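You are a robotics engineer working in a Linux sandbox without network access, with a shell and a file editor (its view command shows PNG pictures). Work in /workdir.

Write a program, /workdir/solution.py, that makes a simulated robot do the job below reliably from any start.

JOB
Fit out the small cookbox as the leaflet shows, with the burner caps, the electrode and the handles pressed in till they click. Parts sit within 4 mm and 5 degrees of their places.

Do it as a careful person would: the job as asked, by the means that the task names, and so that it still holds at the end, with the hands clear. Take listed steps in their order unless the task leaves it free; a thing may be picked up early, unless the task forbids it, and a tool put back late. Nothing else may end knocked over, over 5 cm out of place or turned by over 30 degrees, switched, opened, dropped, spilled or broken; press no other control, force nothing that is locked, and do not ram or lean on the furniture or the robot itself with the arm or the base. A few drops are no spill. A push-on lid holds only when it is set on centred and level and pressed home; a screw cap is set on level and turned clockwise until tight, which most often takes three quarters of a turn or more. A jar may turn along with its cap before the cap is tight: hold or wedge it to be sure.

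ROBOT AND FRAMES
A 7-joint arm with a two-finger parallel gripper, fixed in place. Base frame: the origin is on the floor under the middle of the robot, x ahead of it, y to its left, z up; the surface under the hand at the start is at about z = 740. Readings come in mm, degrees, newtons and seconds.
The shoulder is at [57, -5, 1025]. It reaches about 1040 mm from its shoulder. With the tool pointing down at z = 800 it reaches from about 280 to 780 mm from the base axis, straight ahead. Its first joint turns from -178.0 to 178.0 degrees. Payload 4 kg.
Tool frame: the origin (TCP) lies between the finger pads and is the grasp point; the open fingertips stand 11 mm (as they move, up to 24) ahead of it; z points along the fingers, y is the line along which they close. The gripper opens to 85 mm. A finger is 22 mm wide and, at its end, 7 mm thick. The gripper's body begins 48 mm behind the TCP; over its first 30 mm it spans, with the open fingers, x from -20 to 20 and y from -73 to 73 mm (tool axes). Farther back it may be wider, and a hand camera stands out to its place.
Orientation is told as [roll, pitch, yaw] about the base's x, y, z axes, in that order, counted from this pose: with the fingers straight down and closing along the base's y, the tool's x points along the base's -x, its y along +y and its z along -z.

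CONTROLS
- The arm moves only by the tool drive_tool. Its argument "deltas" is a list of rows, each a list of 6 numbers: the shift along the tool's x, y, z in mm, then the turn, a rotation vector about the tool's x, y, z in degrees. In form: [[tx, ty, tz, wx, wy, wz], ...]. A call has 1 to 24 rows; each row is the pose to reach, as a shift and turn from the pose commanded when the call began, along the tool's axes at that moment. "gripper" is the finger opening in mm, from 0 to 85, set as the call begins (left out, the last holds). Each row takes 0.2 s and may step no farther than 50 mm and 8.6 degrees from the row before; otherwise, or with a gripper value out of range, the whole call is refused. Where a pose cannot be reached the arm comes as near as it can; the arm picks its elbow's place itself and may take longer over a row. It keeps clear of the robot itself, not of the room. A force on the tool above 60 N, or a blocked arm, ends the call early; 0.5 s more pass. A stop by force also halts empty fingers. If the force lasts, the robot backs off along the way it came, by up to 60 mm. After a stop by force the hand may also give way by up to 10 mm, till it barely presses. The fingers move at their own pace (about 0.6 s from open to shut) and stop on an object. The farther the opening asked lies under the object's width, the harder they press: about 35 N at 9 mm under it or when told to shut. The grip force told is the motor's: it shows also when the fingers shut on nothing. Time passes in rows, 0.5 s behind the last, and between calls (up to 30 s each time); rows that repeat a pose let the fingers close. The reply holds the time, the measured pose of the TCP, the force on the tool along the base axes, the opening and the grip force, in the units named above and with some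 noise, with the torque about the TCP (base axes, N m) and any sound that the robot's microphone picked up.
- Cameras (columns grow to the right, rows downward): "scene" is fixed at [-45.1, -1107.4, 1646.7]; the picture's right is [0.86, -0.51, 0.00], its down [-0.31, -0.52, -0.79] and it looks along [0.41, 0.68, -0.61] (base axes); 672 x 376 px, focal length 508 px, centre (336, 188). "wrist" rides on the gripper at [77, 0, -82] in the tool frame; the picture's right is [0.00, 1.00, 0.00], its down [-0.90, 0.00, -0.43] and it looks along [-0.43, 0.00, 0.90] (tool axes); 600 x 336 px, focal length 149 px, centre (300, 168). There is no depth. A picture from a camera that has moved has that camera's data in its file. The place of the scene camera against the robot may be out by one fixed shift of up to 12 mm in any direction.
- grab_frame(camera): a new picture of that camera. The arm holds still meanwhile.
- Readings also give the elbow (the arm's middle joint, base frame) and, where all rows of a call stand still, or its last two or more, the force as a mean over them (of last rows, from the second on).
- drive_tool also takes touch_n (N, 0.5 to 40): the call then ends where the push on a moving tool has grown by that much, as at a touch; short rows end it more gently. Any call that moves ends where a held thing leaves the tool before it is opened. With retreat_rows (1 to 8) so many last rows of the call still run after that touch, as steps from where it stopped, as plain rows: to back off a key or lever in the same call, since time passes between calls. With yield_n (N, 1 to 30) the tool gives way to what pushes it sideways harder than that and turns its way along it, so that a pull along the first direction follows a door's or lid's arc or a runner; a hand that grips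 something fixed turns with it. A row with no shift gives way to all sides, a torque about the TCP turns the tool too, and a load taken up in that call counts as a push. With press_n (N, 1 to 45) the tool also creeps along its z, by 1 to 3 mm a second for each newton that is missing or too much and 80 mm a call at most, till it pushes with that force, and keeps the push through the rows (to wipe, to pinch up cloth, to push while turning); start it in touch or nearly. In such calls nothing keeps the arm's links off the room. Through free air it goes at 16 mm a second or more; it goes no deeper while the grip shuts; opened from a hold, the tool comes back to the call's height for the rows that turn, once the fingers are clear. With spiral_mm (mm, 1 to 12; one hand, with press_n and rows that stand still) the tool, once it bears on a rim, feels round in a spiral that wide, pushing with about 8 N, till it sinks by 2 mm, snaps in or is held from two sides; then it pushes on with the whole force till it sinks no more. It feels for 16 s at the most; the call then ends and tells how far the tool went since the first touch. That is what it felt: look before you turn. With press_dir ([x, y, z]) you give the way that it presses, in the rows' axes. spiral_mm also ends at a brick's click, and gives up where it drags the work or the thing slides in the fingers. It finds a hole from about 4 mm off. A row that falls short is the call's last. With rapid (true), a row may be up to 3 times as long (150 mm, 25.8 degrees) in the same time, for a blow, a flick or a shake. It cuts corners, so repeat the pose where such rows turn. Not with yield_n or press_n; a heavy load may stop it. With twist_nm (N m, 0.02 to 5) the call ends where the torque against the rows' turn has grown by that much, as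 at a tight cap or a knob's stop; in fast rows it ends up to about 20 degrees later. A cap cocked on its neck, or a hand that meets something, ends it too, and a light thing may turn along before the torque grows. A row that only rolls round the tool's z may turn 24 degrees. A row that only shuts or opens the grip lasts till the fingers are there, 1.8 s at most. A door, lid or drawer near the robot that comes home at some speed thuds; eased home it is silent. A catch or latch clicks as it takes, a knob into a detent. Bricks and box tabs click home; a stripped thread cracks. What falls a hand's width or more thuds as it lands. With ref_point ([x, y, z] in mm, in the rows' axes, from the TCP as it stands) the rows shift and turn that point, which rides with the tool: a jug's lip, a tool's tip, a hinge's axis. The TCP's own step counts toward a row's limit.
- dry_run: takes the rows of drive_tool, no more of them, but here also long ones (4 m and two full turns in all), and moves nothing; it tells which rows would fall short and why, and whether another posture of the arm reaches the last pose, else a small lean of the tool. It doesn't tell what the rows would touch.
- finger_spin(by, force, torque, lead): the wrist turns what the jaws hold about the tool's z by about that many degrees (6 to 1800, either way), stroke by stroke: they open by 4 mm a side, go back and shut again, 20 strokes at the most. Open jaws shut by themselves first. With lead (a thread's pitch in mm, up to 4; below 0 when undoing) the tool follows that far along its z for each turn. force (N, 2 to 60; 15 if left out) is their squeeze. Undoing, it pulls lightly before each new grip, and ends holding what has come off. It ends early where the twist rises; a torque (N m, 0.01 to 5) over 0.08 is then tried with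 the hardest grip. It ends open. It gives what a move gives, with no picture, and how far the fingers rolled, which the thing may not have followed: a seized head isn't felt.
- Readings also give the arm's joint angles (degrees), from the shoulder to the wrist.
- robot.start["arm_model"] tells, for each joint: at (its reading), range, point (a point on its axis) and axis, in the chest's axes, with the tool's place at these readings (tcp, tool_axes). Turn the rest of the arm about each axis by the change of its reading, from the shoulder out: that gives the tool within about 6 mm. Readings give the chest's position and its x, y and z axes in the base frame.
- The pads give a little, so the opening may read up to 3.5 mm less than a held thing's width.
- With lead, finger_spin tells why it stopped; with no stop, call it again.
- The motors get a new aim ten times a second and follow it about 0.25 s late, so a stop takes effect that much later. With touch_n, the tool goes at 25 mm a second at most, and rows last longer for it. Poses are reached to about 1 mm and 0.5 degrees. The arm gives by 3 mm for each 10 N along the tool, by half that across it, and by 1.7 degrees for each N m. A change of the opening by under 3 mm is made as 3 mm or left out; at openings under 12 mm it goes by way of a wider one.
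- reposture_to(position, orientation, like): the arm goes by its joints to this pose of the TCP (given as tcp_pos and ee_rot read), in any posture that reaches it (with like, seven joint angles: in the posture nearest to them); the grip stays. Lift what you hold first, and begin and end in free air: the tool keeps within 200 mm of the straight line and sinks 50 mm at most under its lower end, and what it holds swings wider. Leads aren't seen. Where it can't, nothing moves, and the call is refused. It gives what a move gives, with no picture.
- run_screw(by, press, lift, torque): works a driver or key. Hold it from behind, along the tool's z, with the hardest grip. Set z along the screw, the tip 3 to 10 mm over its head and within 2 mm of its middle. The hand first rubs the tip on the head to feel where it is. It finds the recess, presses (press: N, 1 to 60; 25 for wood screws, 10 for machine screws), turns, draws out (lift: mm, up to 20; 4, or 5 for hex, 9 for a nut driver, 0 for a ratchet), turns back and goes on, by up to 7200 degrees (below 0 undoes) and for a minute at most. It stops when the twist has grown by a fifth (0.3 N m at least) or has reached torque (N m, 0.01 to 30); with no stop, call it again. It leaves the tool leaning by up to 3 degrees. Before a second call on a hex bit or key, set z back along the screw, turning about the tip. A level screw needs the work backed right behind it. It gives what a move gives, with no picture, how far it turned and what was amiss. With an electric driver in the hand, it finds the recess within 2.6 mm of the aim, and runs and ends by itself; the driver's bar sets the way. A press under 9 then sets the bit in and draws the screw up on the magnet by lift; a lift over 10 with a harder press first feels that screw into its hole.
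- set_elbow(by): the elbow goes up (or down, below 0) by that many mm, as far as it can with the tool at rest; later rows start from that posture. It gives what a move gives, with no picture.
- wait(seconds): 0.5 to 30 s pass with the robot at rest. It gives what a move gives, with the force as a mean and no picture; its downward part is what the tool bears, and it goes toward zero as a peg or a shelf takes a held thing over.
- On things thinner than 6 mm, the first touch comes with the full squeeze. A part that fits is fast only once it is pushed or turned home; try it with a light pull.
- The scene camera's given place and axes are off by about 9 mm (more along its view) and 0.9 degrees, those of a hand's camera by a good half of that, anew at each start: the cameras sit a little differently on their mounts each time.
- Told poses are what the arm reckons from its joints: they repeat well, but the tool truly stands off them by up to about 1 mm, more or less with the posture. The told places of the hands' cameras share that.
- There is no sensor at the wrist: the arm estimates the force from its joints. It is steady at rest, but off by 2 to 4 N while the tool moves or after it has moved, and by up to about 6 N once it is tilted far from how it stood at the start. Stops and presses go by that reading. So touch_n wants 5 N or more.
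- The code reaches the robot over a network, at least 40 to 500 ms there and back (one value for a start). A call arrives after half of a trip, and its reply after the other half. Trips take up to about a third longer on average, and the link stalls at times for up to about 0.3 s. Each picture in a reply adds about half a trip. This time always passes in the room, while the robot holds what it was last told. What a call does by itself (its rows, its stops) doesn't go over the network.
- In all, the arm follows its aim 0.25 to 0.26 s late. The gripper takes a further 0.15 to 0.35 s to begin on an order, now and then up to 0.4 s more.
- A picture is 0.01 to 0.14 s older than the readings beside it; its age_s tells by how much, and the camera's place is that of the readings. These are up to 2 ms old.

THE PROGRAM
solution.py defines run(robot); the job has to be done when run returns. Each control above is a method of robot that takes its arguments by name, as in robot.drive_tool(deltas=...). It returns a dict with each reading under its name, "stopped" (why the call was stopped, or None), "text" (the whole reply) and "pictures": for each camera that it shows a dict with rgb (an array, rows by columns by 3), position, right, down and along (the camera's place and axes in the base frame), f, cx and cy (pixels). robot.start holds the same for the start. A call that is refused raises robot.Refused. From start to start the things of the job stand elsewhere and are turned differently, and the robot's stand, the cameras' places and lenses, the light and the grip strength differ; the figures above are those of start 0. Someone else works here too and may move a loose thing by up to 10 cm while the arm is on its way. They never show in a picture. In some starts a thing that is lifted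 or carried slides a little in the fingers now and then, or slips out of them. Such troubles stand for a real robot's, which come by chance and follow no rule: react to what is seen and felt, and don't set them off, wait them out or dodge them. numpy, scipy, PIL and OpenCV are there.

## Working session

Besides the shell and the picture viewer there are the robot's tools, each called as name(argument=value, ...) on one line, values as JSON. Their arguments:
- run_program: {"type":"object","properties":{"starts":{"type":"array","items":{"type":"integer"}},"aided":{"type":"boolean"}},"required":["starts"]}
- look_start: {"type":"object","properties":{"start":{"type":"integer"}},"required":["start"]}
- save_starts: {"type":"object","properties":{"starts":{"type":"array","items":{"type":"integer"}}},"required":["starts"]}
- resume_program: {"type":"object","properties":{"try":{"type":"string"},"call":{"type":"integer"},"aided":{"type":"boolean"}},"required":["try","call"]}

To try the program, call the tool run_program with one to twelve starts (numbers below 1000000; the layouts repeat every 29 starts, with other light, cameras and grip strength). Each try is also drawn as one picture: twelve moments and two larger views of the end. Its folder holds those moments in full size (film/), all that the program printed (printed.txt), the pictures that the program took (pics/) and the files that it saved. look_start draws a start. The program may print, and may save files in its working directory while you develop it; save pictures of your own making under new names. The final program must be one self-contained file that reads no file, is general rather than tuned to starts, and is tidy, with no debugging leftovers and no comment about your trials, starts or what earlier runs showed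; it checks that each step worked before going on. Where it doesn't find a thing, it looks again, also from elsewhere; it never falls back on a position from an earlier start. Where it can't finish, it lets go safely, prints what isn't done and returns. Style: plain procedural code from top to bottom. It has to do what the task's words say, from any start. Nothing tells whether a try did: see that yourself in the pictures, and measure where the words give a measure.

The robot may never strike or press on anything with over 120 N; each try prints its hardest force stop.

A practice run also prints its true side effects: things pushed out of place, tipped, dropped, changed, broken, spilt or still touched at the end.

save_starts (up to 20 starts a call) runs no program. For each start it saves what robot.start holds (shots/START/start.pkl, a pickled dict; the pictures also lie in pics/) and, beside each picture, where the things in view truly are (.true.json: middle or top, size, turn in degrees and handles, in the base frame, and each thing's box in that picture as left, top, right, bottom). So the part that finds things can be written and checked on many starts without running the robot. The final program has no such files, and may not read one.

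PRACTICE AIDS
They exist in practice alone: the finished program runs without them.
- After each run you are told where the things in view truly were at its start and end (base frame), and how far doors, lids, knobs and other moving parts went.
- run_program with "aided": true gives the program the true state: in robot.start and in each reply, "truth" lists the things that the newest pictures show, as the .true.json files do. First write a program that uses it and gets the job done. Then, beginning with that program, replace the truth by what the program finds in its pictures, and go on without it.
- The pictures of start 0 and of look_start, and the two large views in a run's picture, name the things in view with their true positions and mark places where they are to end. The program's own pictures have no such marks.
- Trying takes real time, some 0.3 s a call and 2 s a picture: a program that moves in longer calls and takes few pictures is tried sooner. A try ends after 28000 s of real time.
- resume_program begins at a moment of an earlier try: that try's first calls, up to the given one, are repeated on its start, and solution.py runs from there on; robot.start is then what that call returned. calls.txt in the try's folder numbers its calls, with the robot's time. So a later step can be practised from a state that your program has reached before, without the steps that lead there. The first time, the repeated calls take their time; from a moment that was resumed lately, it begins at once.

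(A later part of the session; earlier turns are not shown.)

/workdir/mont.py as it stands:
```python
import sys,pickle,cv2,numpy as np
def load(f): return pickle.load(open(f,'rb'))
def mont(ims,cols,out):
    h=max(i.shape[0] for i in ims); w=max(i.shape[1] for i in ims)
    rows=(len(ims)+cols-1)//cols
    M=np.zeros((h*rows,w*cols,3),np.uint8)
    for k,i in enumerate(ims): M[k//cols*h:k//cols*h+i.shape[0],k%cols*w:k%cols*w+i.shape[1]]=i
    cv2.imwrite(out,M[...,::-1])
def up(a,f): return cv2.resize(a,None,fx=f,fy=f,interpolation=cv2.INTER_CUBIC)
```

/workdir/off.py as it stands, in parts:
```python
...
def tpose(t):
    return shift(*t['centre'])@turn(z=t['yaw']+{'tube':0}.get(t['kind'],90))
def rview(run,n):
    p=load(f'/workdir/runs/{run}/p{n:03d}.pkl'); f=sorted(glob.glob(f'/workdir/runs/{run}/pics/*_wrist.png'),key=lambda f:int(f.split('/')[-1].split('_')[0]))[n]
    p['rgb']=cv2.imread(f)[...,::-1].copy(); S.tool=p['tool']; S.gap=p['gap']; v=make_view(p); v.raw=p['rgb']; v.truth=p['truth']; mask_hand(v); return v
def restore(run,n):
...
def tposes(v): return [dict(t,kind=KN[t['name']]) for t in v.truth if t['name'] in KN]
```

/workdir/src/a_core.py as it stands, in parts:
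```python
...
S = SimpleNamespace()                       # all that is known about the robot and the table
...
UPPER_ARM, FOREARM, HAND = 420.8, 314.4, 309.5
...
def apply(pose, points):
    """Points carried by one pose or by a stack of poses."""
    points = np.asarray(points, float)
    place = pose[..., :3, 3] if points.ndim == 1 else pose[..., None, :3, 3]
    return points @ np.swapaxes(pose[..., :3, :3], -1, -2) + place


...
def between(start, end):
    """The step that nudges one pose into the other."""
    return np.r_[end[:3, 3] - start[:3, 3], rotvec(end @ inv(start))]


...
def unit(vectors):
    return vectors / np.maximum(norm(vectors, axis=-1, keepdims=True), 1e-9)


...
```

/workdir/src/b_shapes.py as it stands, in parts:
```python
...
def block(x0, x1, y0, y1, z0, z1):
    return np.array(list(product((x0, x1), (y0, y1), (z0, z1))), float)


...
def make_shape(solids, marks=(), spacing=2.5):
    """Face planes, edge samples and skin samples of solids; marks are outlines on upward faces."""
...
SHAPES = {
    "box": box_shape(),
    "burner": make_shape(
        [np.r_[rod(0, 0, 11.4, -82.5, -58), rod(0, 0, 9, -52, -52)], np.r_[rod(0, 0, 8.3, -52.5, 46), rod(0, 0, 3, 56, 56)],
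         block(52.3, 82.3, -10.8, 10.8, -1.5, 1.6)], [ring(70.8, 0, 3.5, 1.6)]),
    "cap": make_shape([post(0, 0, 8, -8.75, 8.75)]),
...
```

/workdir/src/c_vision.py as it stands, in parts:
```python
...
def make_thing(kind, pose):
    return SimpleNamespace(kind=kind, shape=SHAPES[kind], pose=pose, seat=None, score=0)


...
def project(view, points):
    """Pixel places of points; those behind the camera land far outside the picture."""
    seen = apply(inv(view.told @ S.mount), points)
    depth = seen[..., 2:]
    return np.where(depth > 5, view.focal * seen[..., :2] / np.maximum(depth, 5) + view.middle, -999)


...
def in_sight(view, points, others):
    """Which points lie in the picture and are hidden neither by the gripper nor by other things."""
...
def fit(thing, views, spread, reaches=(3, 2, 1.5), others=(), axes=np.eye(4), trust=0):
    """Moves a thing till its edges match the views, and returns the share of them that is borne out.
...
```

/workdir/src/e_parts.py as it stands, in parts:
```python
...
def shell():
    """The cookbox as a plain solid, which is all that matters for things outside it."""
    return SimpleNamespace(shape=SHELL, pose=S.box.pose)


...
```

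View /workdir/v/a.png

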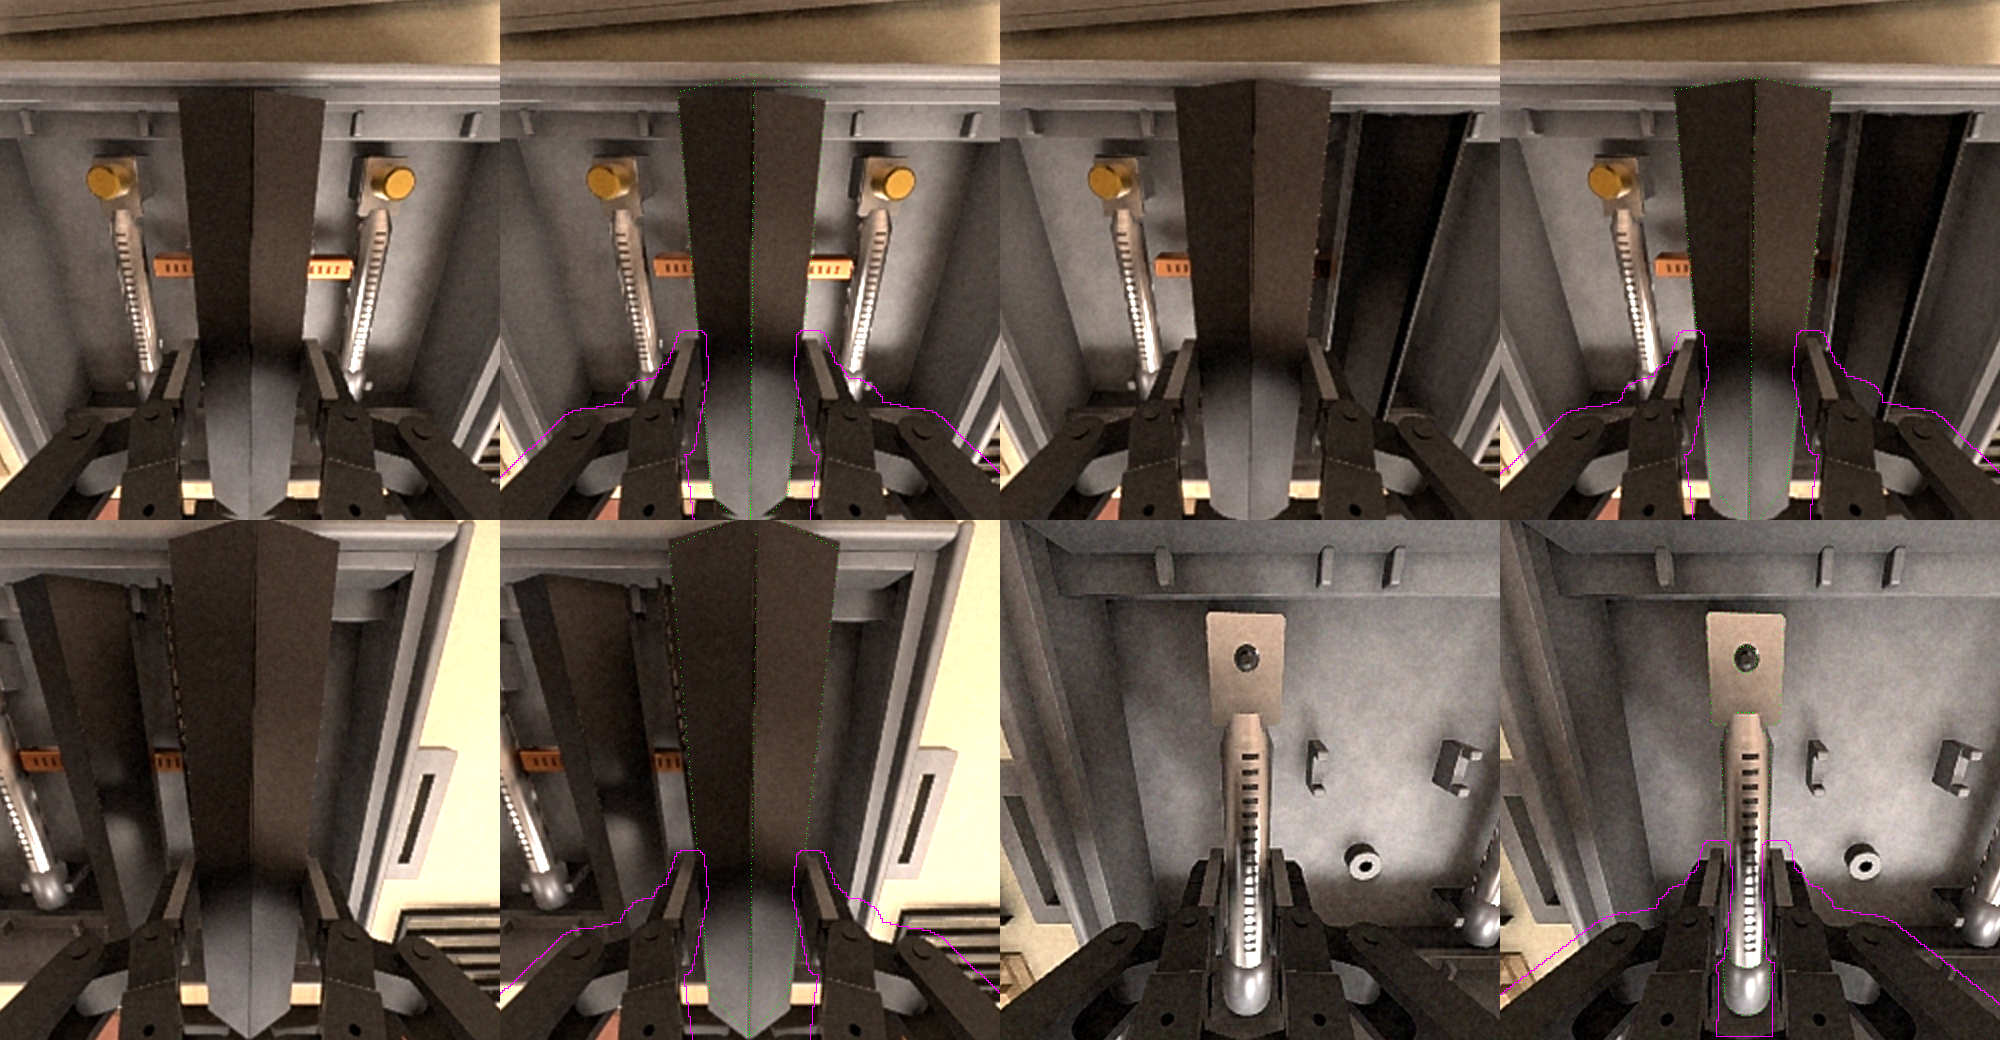

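```bash
cd /workdir && sed -n 236,243p runs/014_start2/calls.txt | cut -c1-200; cat > t.py <<'E'
from off import *
for n in range(20,76):
    p=load(f'runs/014_start2/p{n:03d}.pkl'); t=p['tool']
    w=apply(t,[0,0,-HAND])-S.shoulder; span=norm(w); fold=(span**2+FOREARM**2-UPPER_ARM**2)/(2*span*FOREARM); sl=np.arcsin(w[2]/span)-np.arccos(fold); f=unit(w*[1,1,0])*np.cos(sl)+[0,0,np.sin(sl)]
    b=np.degrees(np.arccos(f@t[:3,2]))
    if b<35: print(n,'bend %.0f span %.0f'%(b,span),t[:3,3],t[:3,2])
for n in (72,80,87):
    restore('014_start2',n); v=rview('014_start2',n); p=S.held; a=p.pose
    s=fit(p,[v],(5,1,5,1,3,1),(5,4,3,2,1.5,1.5),axes=S.tool); print(n,v.gap,between(inv(S.tool)@a,inv(S.tool)@p.pose),s)
    T=min((t for t in tposes(v) if t['kind']=='tent'),key=lambda t:norm(t['centre']-a[:3,3])); print(T,apply(inv(S.tool),T['centre']))
print(between(np.eye(4),S.mount))
E
python t.py
```

```text
236 495.4 s drive_tool
237 499.9 s drive_tool
238 500.8 s drive_tool
239 501.7 s drive_tool
240 501.9 s grab_frame
241 503.2 s drive_tool
242 505.1 s drive_tool
243 506.6 s drive_tool
23 bend 29 span 306 [302.5 439.7 822.4] [ 0.34  0.54 -0.77]
27 bend 14 span 361 [476.9 149.8 854.7] [ 0.34  0.05 -0.94]
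29 bend 2 span 311 [254.1 359.7 802.8] [ 0.16  0.3  -0.94]
30 bend 7 span 353 [195.4 426.8 814.7] [ 0.16  0.3  -0.94]
32 bend 33 span 459 [503.5 213.7 834.1] [ 0.17  0.   -0.98]
33 bend 19 span 412 [517.  191.8 861.8] [ 0.3   0.15 -0.94]
36 bend 30 span 386 [234.7 332.7 805.2] [ 0.  0. -1.]
37 bend 30 span 387 [235.  332.7 804.2] [-0. -0. -1.]
38 bend 34 span 440 [322.4 344.2 790.2] [ 0. -0. -1.]
43 bend 5 span 287 [361.8 226.1 820.7] [ 0.3   0.16 -0.94]
45 bend 23 span 344 [356.3 158.8 790.7] [ 0.  0. -1.]
47 bend 4 span 287 [359.7 227.2 822.7] [ 0.3   0.16 -0.94]
48 bend 21 span 294 [329.8  73.2 806.5] [-0.  0. -1.]
49 bend 23 span 346 [360.6 156.9 790.6] [ 0.  0. -1.]
52 bend 10 span 358 [478.7 156.  841.2] [ 0.32  0.13 -0.94]
53 bend 31 span 364 [282.6 267.4 820.2] [-0. -0. -1.]
55 bend 7 span 293 [283.3 312.1 813.6] [ 0.26  0.22 -0.94]
60 bend 33 span 383 [213.5 334.2 820.9] [-0. -0. -1.]
67 bend 17 span 395 [530.2  97.2 855. ] [ 0.32  0.11 -0.94]
68 bend 21 span 461 [468.  375.3 836.2] [ 0.21  0.27 -0.94]
70 bend 23 span 339 [407.7 406.8 833.1] [ 0.4   0.5  -0.76]
74 bend 22 span 358 [432.5 411.2 820.3] [ 0.45  0.45 -0.77]
75 bend 24 span 360 [375.4 454.9 813.4] [ 0.45  0.45 -0.77]
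72 44.1 [ 0.39  0.05  1.75  0.71 -0.33 -0.04] 0.6836848950140922
{'name': 'short heat tent', 'centre': [519.0, 141.0, 848.0], 'size': [44.0, 194.0, 25.0], 'yaw': -90.0, 'tilt': 0, 'foot_top_z': [835.0, 860.0], 'kind': 'tent'} [-1.03  1.1  14.8 ]
80 44.1 [-1.03  0.32 -4.59  0.32 -0.07  0.04] 0.7160502215070872
{'name': 'short heat tent', 'centre': [521.0, 142.0, 853.0], 'size': [44.0, 194.0, 25.0], 'yaw': 90.0, 'tilt': 0, 'foot_top_z': [840.0, 866.0], 'kind': 'tent'} [ 0.72  0.42 10.2 ]
87 44.1 [-2.92  0.23 -6.04  2.2   1.82 -0.11] 0.5818208614256136
{'name': 'short heat tent', 'centre': [520.0, 69.0, 854.0], 'size': [44.0, 194.0, 25.0], 'yaw': 90.0, 'tilt': 0, 'foot_top_z': [841.0, 867.0], 'kind': 'tent'} [15.13  0.25  9.55]
[-1.   -2.85 -6.45 -0.54  0.28 -0.18]
```

View /workdir/runs/014_start2/film.png

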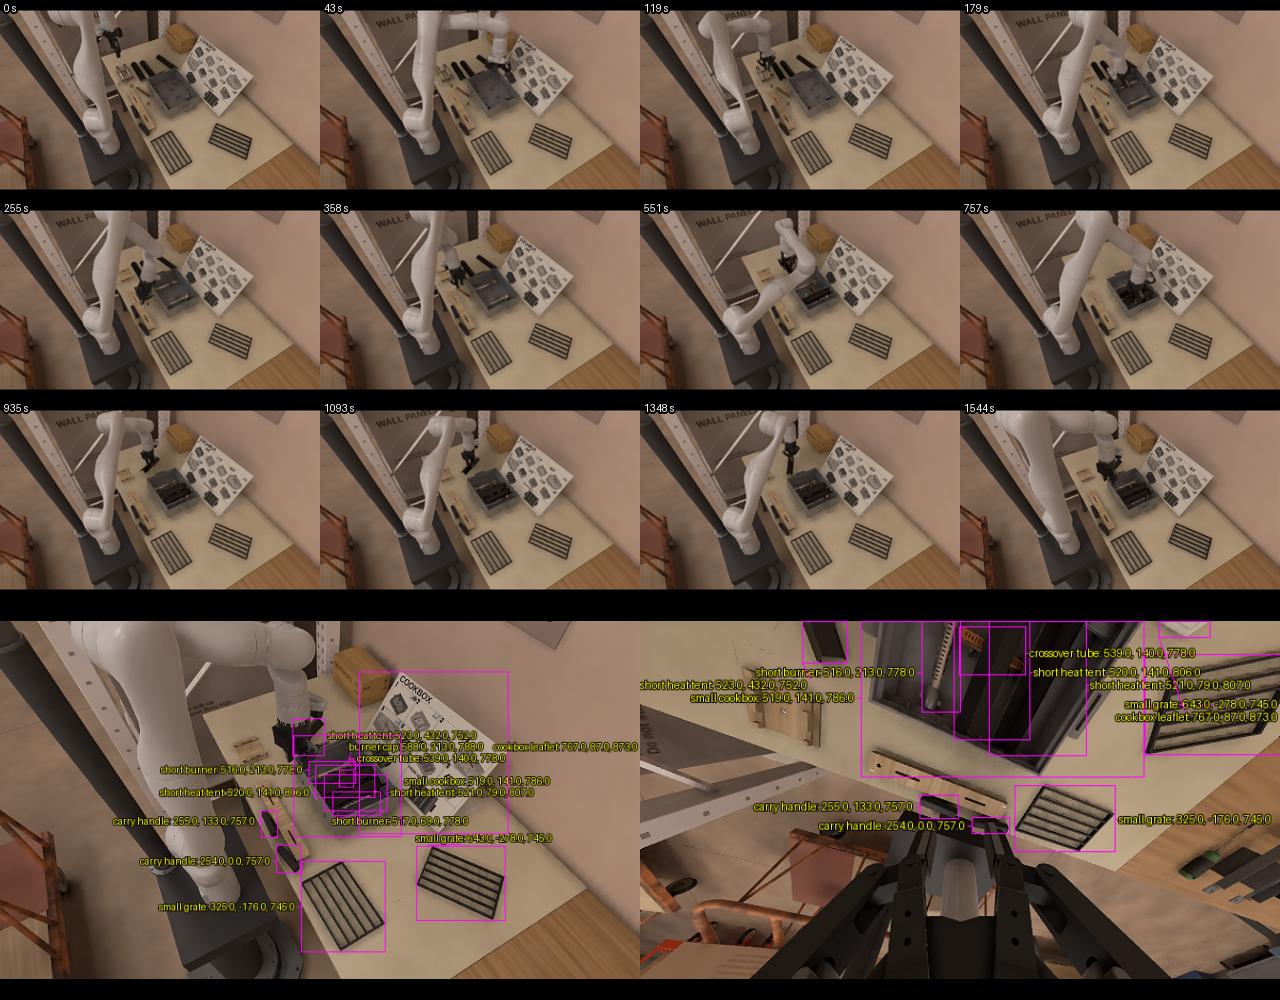

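```bash
cd /workdir && cat dimfit.py | head -40; cat > t.py <<'E'
from off import *
C=[]
for run,N in(('014_start2',110),('014_start9',70)):
  for n in range(11,N):
    restore(run,n); v=rview(run,n)
    for t in tposes(v):
        if t['kind']=='tent':
            P=tpose(t); c=apply(inv(P),(v.told@S.mount)[:3,3]); e=np.array([97*np.sign(c[0]),0,0]); w=c-e; pt=apply(P,[e])
            if abs(c[0])>130 and in_sight(v,pt,[shell()])[0]: C.append((abs(w[0])/norm(w)/apply(inv(v.told),pt)[0,2],run,n,pt[0]))
C.sort(key=lambda c:-c[0]); I=[]
for _,run,n,pt in C[:12]:
    restore(run,n); v=rview(run,n); x,y=project(v,pt).astype(int); a=np.pad(v.raw,((40,40),(40,40),(0,0)))[y:y+80,x:x+80]; I.append(np.uint8(255*(up(a,5)/255)**.55))
mont(I,4,'v/a.png')
E
python t.py
```

```text
from mont import *
from scipy.spatial import ConvexHull
from scipy.optimize import least_squares
from scipy.spatial.transform import Rotation as Rot
def cam(p,m):
    A=np.array([p['right'],p['down'],p['along']]).T
    u,_,vt=np.linalg.svd(A); A=u@vt
    return p['position']+A@m[:3], A@Rot.from_rotvec(np.radians(m[3:6])).as_matrix()
def proj(p,m,X):
    c,A=cam(p,m); q=(np.asarray(X,float)-c)@A
    n=q[...,:2]/np.maximum(q[...,2:],1)
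    if len(m)>6: n=n*(1+m[6]/100+m[7]/100*np.minimum((n**2).sum(-1,keepdims=True),9))
    return n*p['f']+[p['cx']-.5,p['cy']-.5]
def blk(x0,x1,y0,y1,z0,z1): return np.array([[x,y,z] for x in(x0,x1) for y in(y0,y1) for z in(z0,z1)],float)
def ring(x,y,r,z,n=20):
    a=np.arange(n)*2*np.pi/n; return np.c_[x+r*np.cos(a),y+r*np.sin(a),np.full(n,z)]
def cyl(x,y,r,z0,z1,r1=None): return np.r_[ring(x,y,r,z0),ring(x,y,r if r1 is None else r1,z1)]
def build(sol,marks,step=2.5):
    rows=[];planes=[];o=0
    for si,V in enumerate(sol):
        h=ConvexHull(V); eq=h.equations
        planes.append(np.unique(eq.round(5),axis=0))
        for i,tri in enumerate(h.simplices):
            for k,j in enumerate(h.neighbors[i]):
                c=eq[i,:3]@eq[j,:3]
                if j>i and c<.9999:
                    a,b=np.delete(tri,k); n=max(1,int(np.linalg.norm(V[a]-V[b])/step))
                    for t in (np.arange(n)+.5)/n: rows.append([o+a,o+b,t,c<.8,si,*eq[i,:3],*eq[j,:3]])
        o+=len(V)
    for mi,(V,nn) in enumerate(marks):
        for a in range(len(V)):
            b=(a+1)%len(V); n=max(1,int(np.linalg.norm(V[a]-V[b])/step))
            for t in (np.arange(n)+.5)/n: rows.append([o+a,o+b,t,1,len(sol)+mi,*nn,*nn])
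        o+=len(V)
    return np.array(rows),planes
def pts(rows,sol,marks):
    V=np.concatenate(sol+[m[0] for m in marks]); a=V[rows[:,0].astype(int)]; b=V[rows[:,1].astype(int)]
    return a+(b-a)*rows[:,2:3],(b-a)/np.linalg.norm(b-a,axis=1,keepdims=True)
def visible(rows,planes,X,c):
    d=c-X; f1=(d*rows[:,5:8]).sum(1)>0; f2=(d*rows[:,8:11]).sum(1)>0
```

View /workdir/v/a.png

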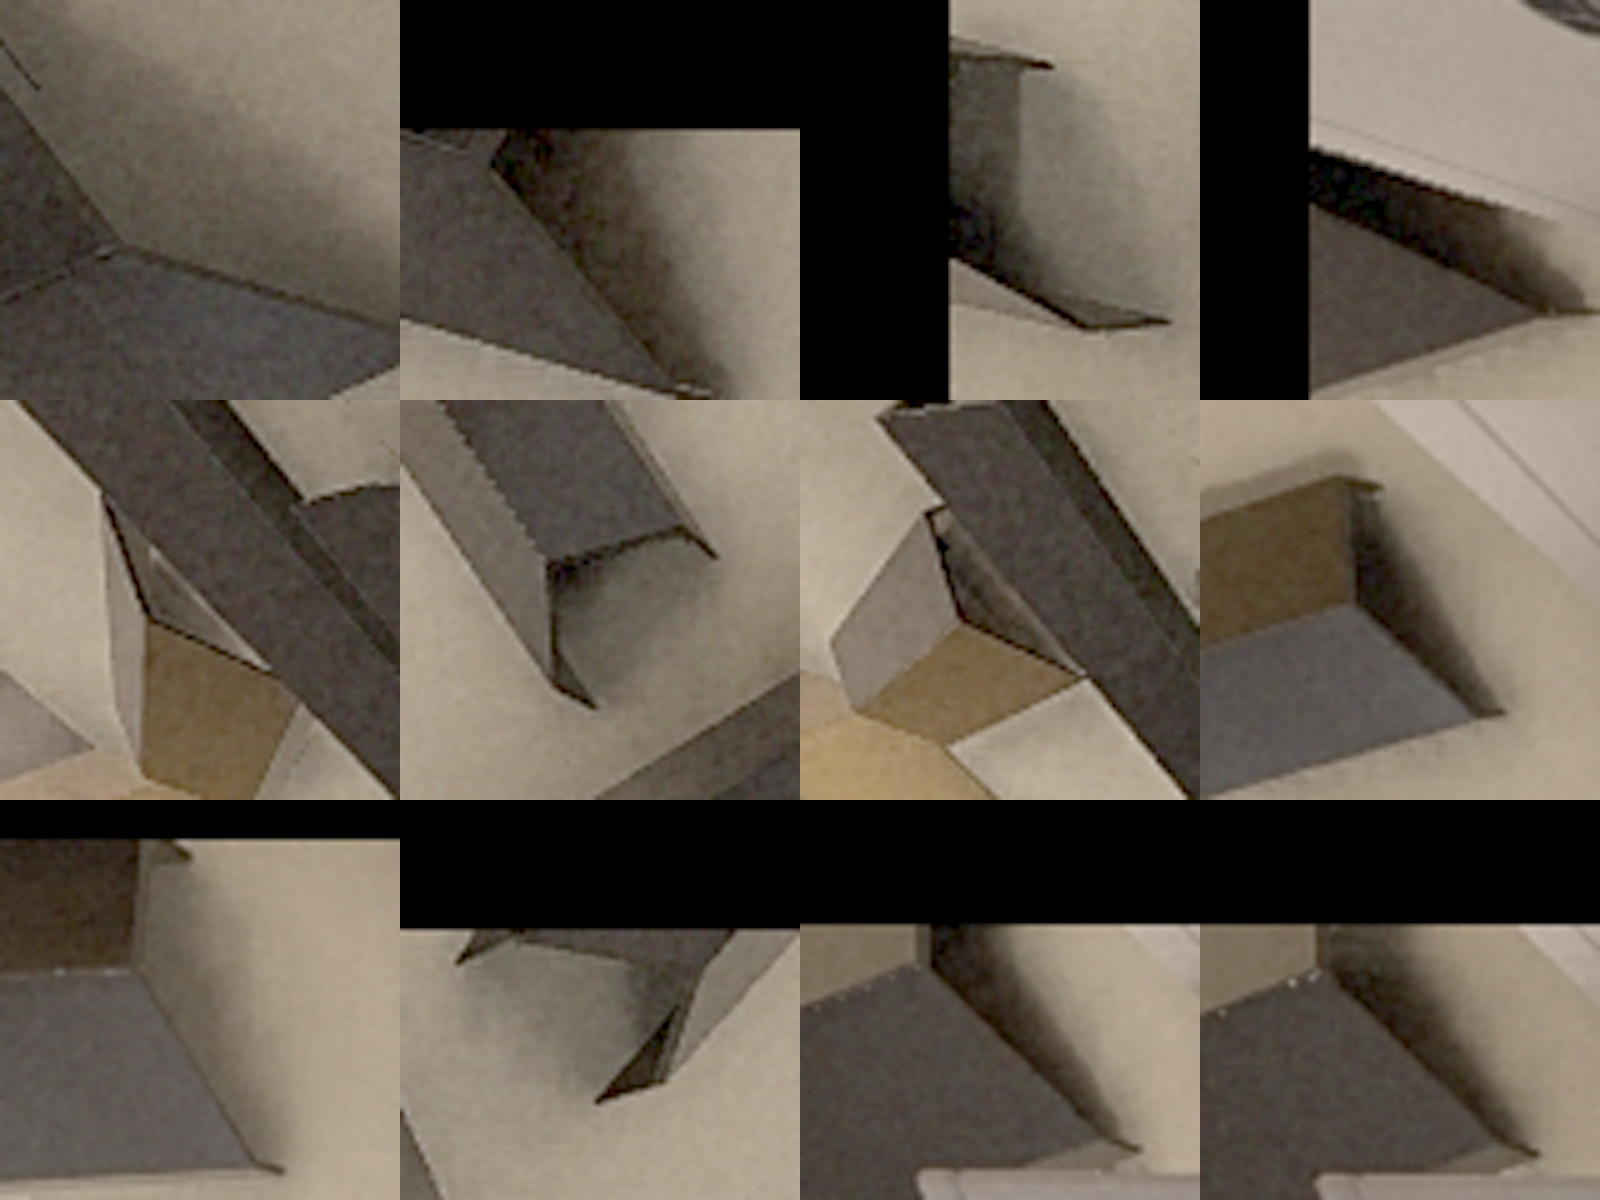

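```bash
cd /workdir && cat > t.py <<'E'
from off import *
restore('014_start2',20); print({t['kind']:t['size'] for n in range(11,21) for t in tposes(rview('014_start2',n))})
print({k:np.ptp(s.corners,axis=0) for k,s in SHAPES.items()})
def tent(h,top=12.5,w=22,L=97):
    return make_shape([np.array([(x,s*y,z) for x in(-L,L) for y,z in((0,top),(0,top-1.8),(w,h-12.5),(w,h-14.3))]) for s in(1,-1)]+[block(-L,L,s*(w-1.5),s*w,-12.5,h-12.5) for s in(1,-1)])
for h,top in((6,12.5),(8,12.5),(9,12.5),(10,12.5),(11,12.5),(12,12.5),(9,13.5),(9,11.5)):
    SHAPES['tent']=tent(h,top); o=[]
    for ns in((68,69,70),(73,74,75),(76,77,78),(83,84,85),(91,92,93),(72,),(80,),(87,)):
        restore('014_start2',ns[-1]); V=[rview('014_start2',n) for n in ns]
        T=min((t for t in tposes(V[-1]) if t['kind']=='tent'),key=lambda t:norm(t['centre']-np.mean([apply(v.tool,[60*(len(ns)>1),0,80]) for v in V],0)))
        p=make_thing('tent',tpose(T)); s=fit(p,V,(5,5,5,.3,.3,3),(3,2,1.5,1.5)); o.append('%.2f%s'%(s,between(tpose(T),p.pose)[:3].round(1)))
    print(h,top,*o)
E
python t.py
```

```text
{'burner': [24.0, 165.0, 24.0], 'grate': [133.0, 205.0, 10.0], 'tent': [44.0, 194.0, 25.0], 'tube': [117.0, 12.0, 14.0], 'cap': [16.0, 16.0, 18.0], 'handle': [20.0, 90.0, 34.0], 'electrode': [14.0, 14.0, 40.0], 'box': [332.0, 218.0, 92.0]}
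{'box': array([217.6, 332.4,  81.5]), 'burner': array([164.8,  22.8,  22.8]), 'cap': array([16. , 16. , 17.5]), 'tube': array([117.,  12.,  14.]), 'electrode': array([14., 14., 40.]), 'tent': array([196. ,  45.4,  24.9]), 'grate': array([205., 133.,  10.]), 'handle': array([90., 20., 34.]), 'handle rack': array([316. ,  44.6,  17.2]), 'burner rack': array([126. ,  91. ,  20.5])}
6 12.5 0.64[0.9 1.1 1.4] 0.63[-0.5  2.3  0.5] 0.52[-0.4 -0.1  1. ] 0.57[-0.6 -0.1  2.2] 0.64[-0.9  1.6  2.4] 0.73[0.4 1.1 2. ] 0.51[-0.4 -2.4  1.3] 0.18[-0.9  2.2  5.5]
8 12.5 0.70[0.9 1.4 0.7] 0.70[-0.6  1.9  1.1] 0.63[-0.2  0.2  1.2] 0.67[-0.6  0.   2.9] 0.67[-0.7  1.6  0.5] 0.73[0.3 1.1 0.1] 0.50[-0.4 -2.2 -0.1] 0.18[-0.   1.8  5.3]
9 12.5 0.73[0.9 1.5 0.3] 0.75[-0.6  1.9  0.7] 0.70[-0.2  0.3  0.6] 0.70[-0.4 -1.   2.3] 0.68[-0.7  1.6 -0.4] 0.73[ 0.4  1.1 -0.8] 0.50[-0.4 -2.2 -1.1] 0.18[-0.1  1.7  4.8]
10 12.5 0.72[ 0.9  1.6 -0.1] 0.76[-0.6  2.   0.3] 0.72[-0.2  0.5  0. ] 0.71[-0.4 -1.2  1.9] 0.67[-0.6  1.7 -1.3] 0.73[ 0.4  1.1 -1.7] 0.50[-0.3 -2.2 -2.1] 0.18[-0.2  1.6  4.3]
11 12.5 0.68[ 0.9  1.7 -0.6] 0.72[-0.7  1.9  0.2] 0.67[-0.4  0.7 -0.1] 0.67[-0.3 -1.2  1.3] 0.66[-0.6  1.7 -2.2] 0.72[ 0.5  1.1 -2.6] 0.50[-0.3 -2.2 -3.1] 0.18[-0.4  1.3  4.8]
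12 12.5 0.61[ 0.8  1.6 -1.2] 0.67[-0.8  1.9  0.1] 0.61[-0.5  0.7 -0.2] 0.60[-0.7 -0.1  0.6] 0.64[-0.5  1.7 -3.2] 0.71[ 0.6  1.2 -3.5] 0.51[-0.2 -2.2 -4.1] 0.19[-0.5  1.   4.8]
9 13.5 0.69[0.9 1.5 0.1] 0.69[-0.6  1.9  0.6] 0.63[-0.3  0.7  0.8] 0.65[-0.6  0.1  2. ] 0.68[-0.7  1.6 -0.5] 0.73[ 0.3  1.1 -0.9] 0.50[-0.4 -2.1 -1.1] 0.18[-0.1  1.8  4.3]
9 11.5 0.74[0.9 1.6 0.8] 0.78[-0.6  2.   1.3] 0.75[-0.2  0.5  1. ] 0.73[-0.4 -1.2  2.8] 0.67[-0.6  1.7 -0.3] 0.73[ 0.4  1.1 -0.7] 0.50[-0.3 -2.2 -1.2] 0.18[-0.   1.7  4.8]
```

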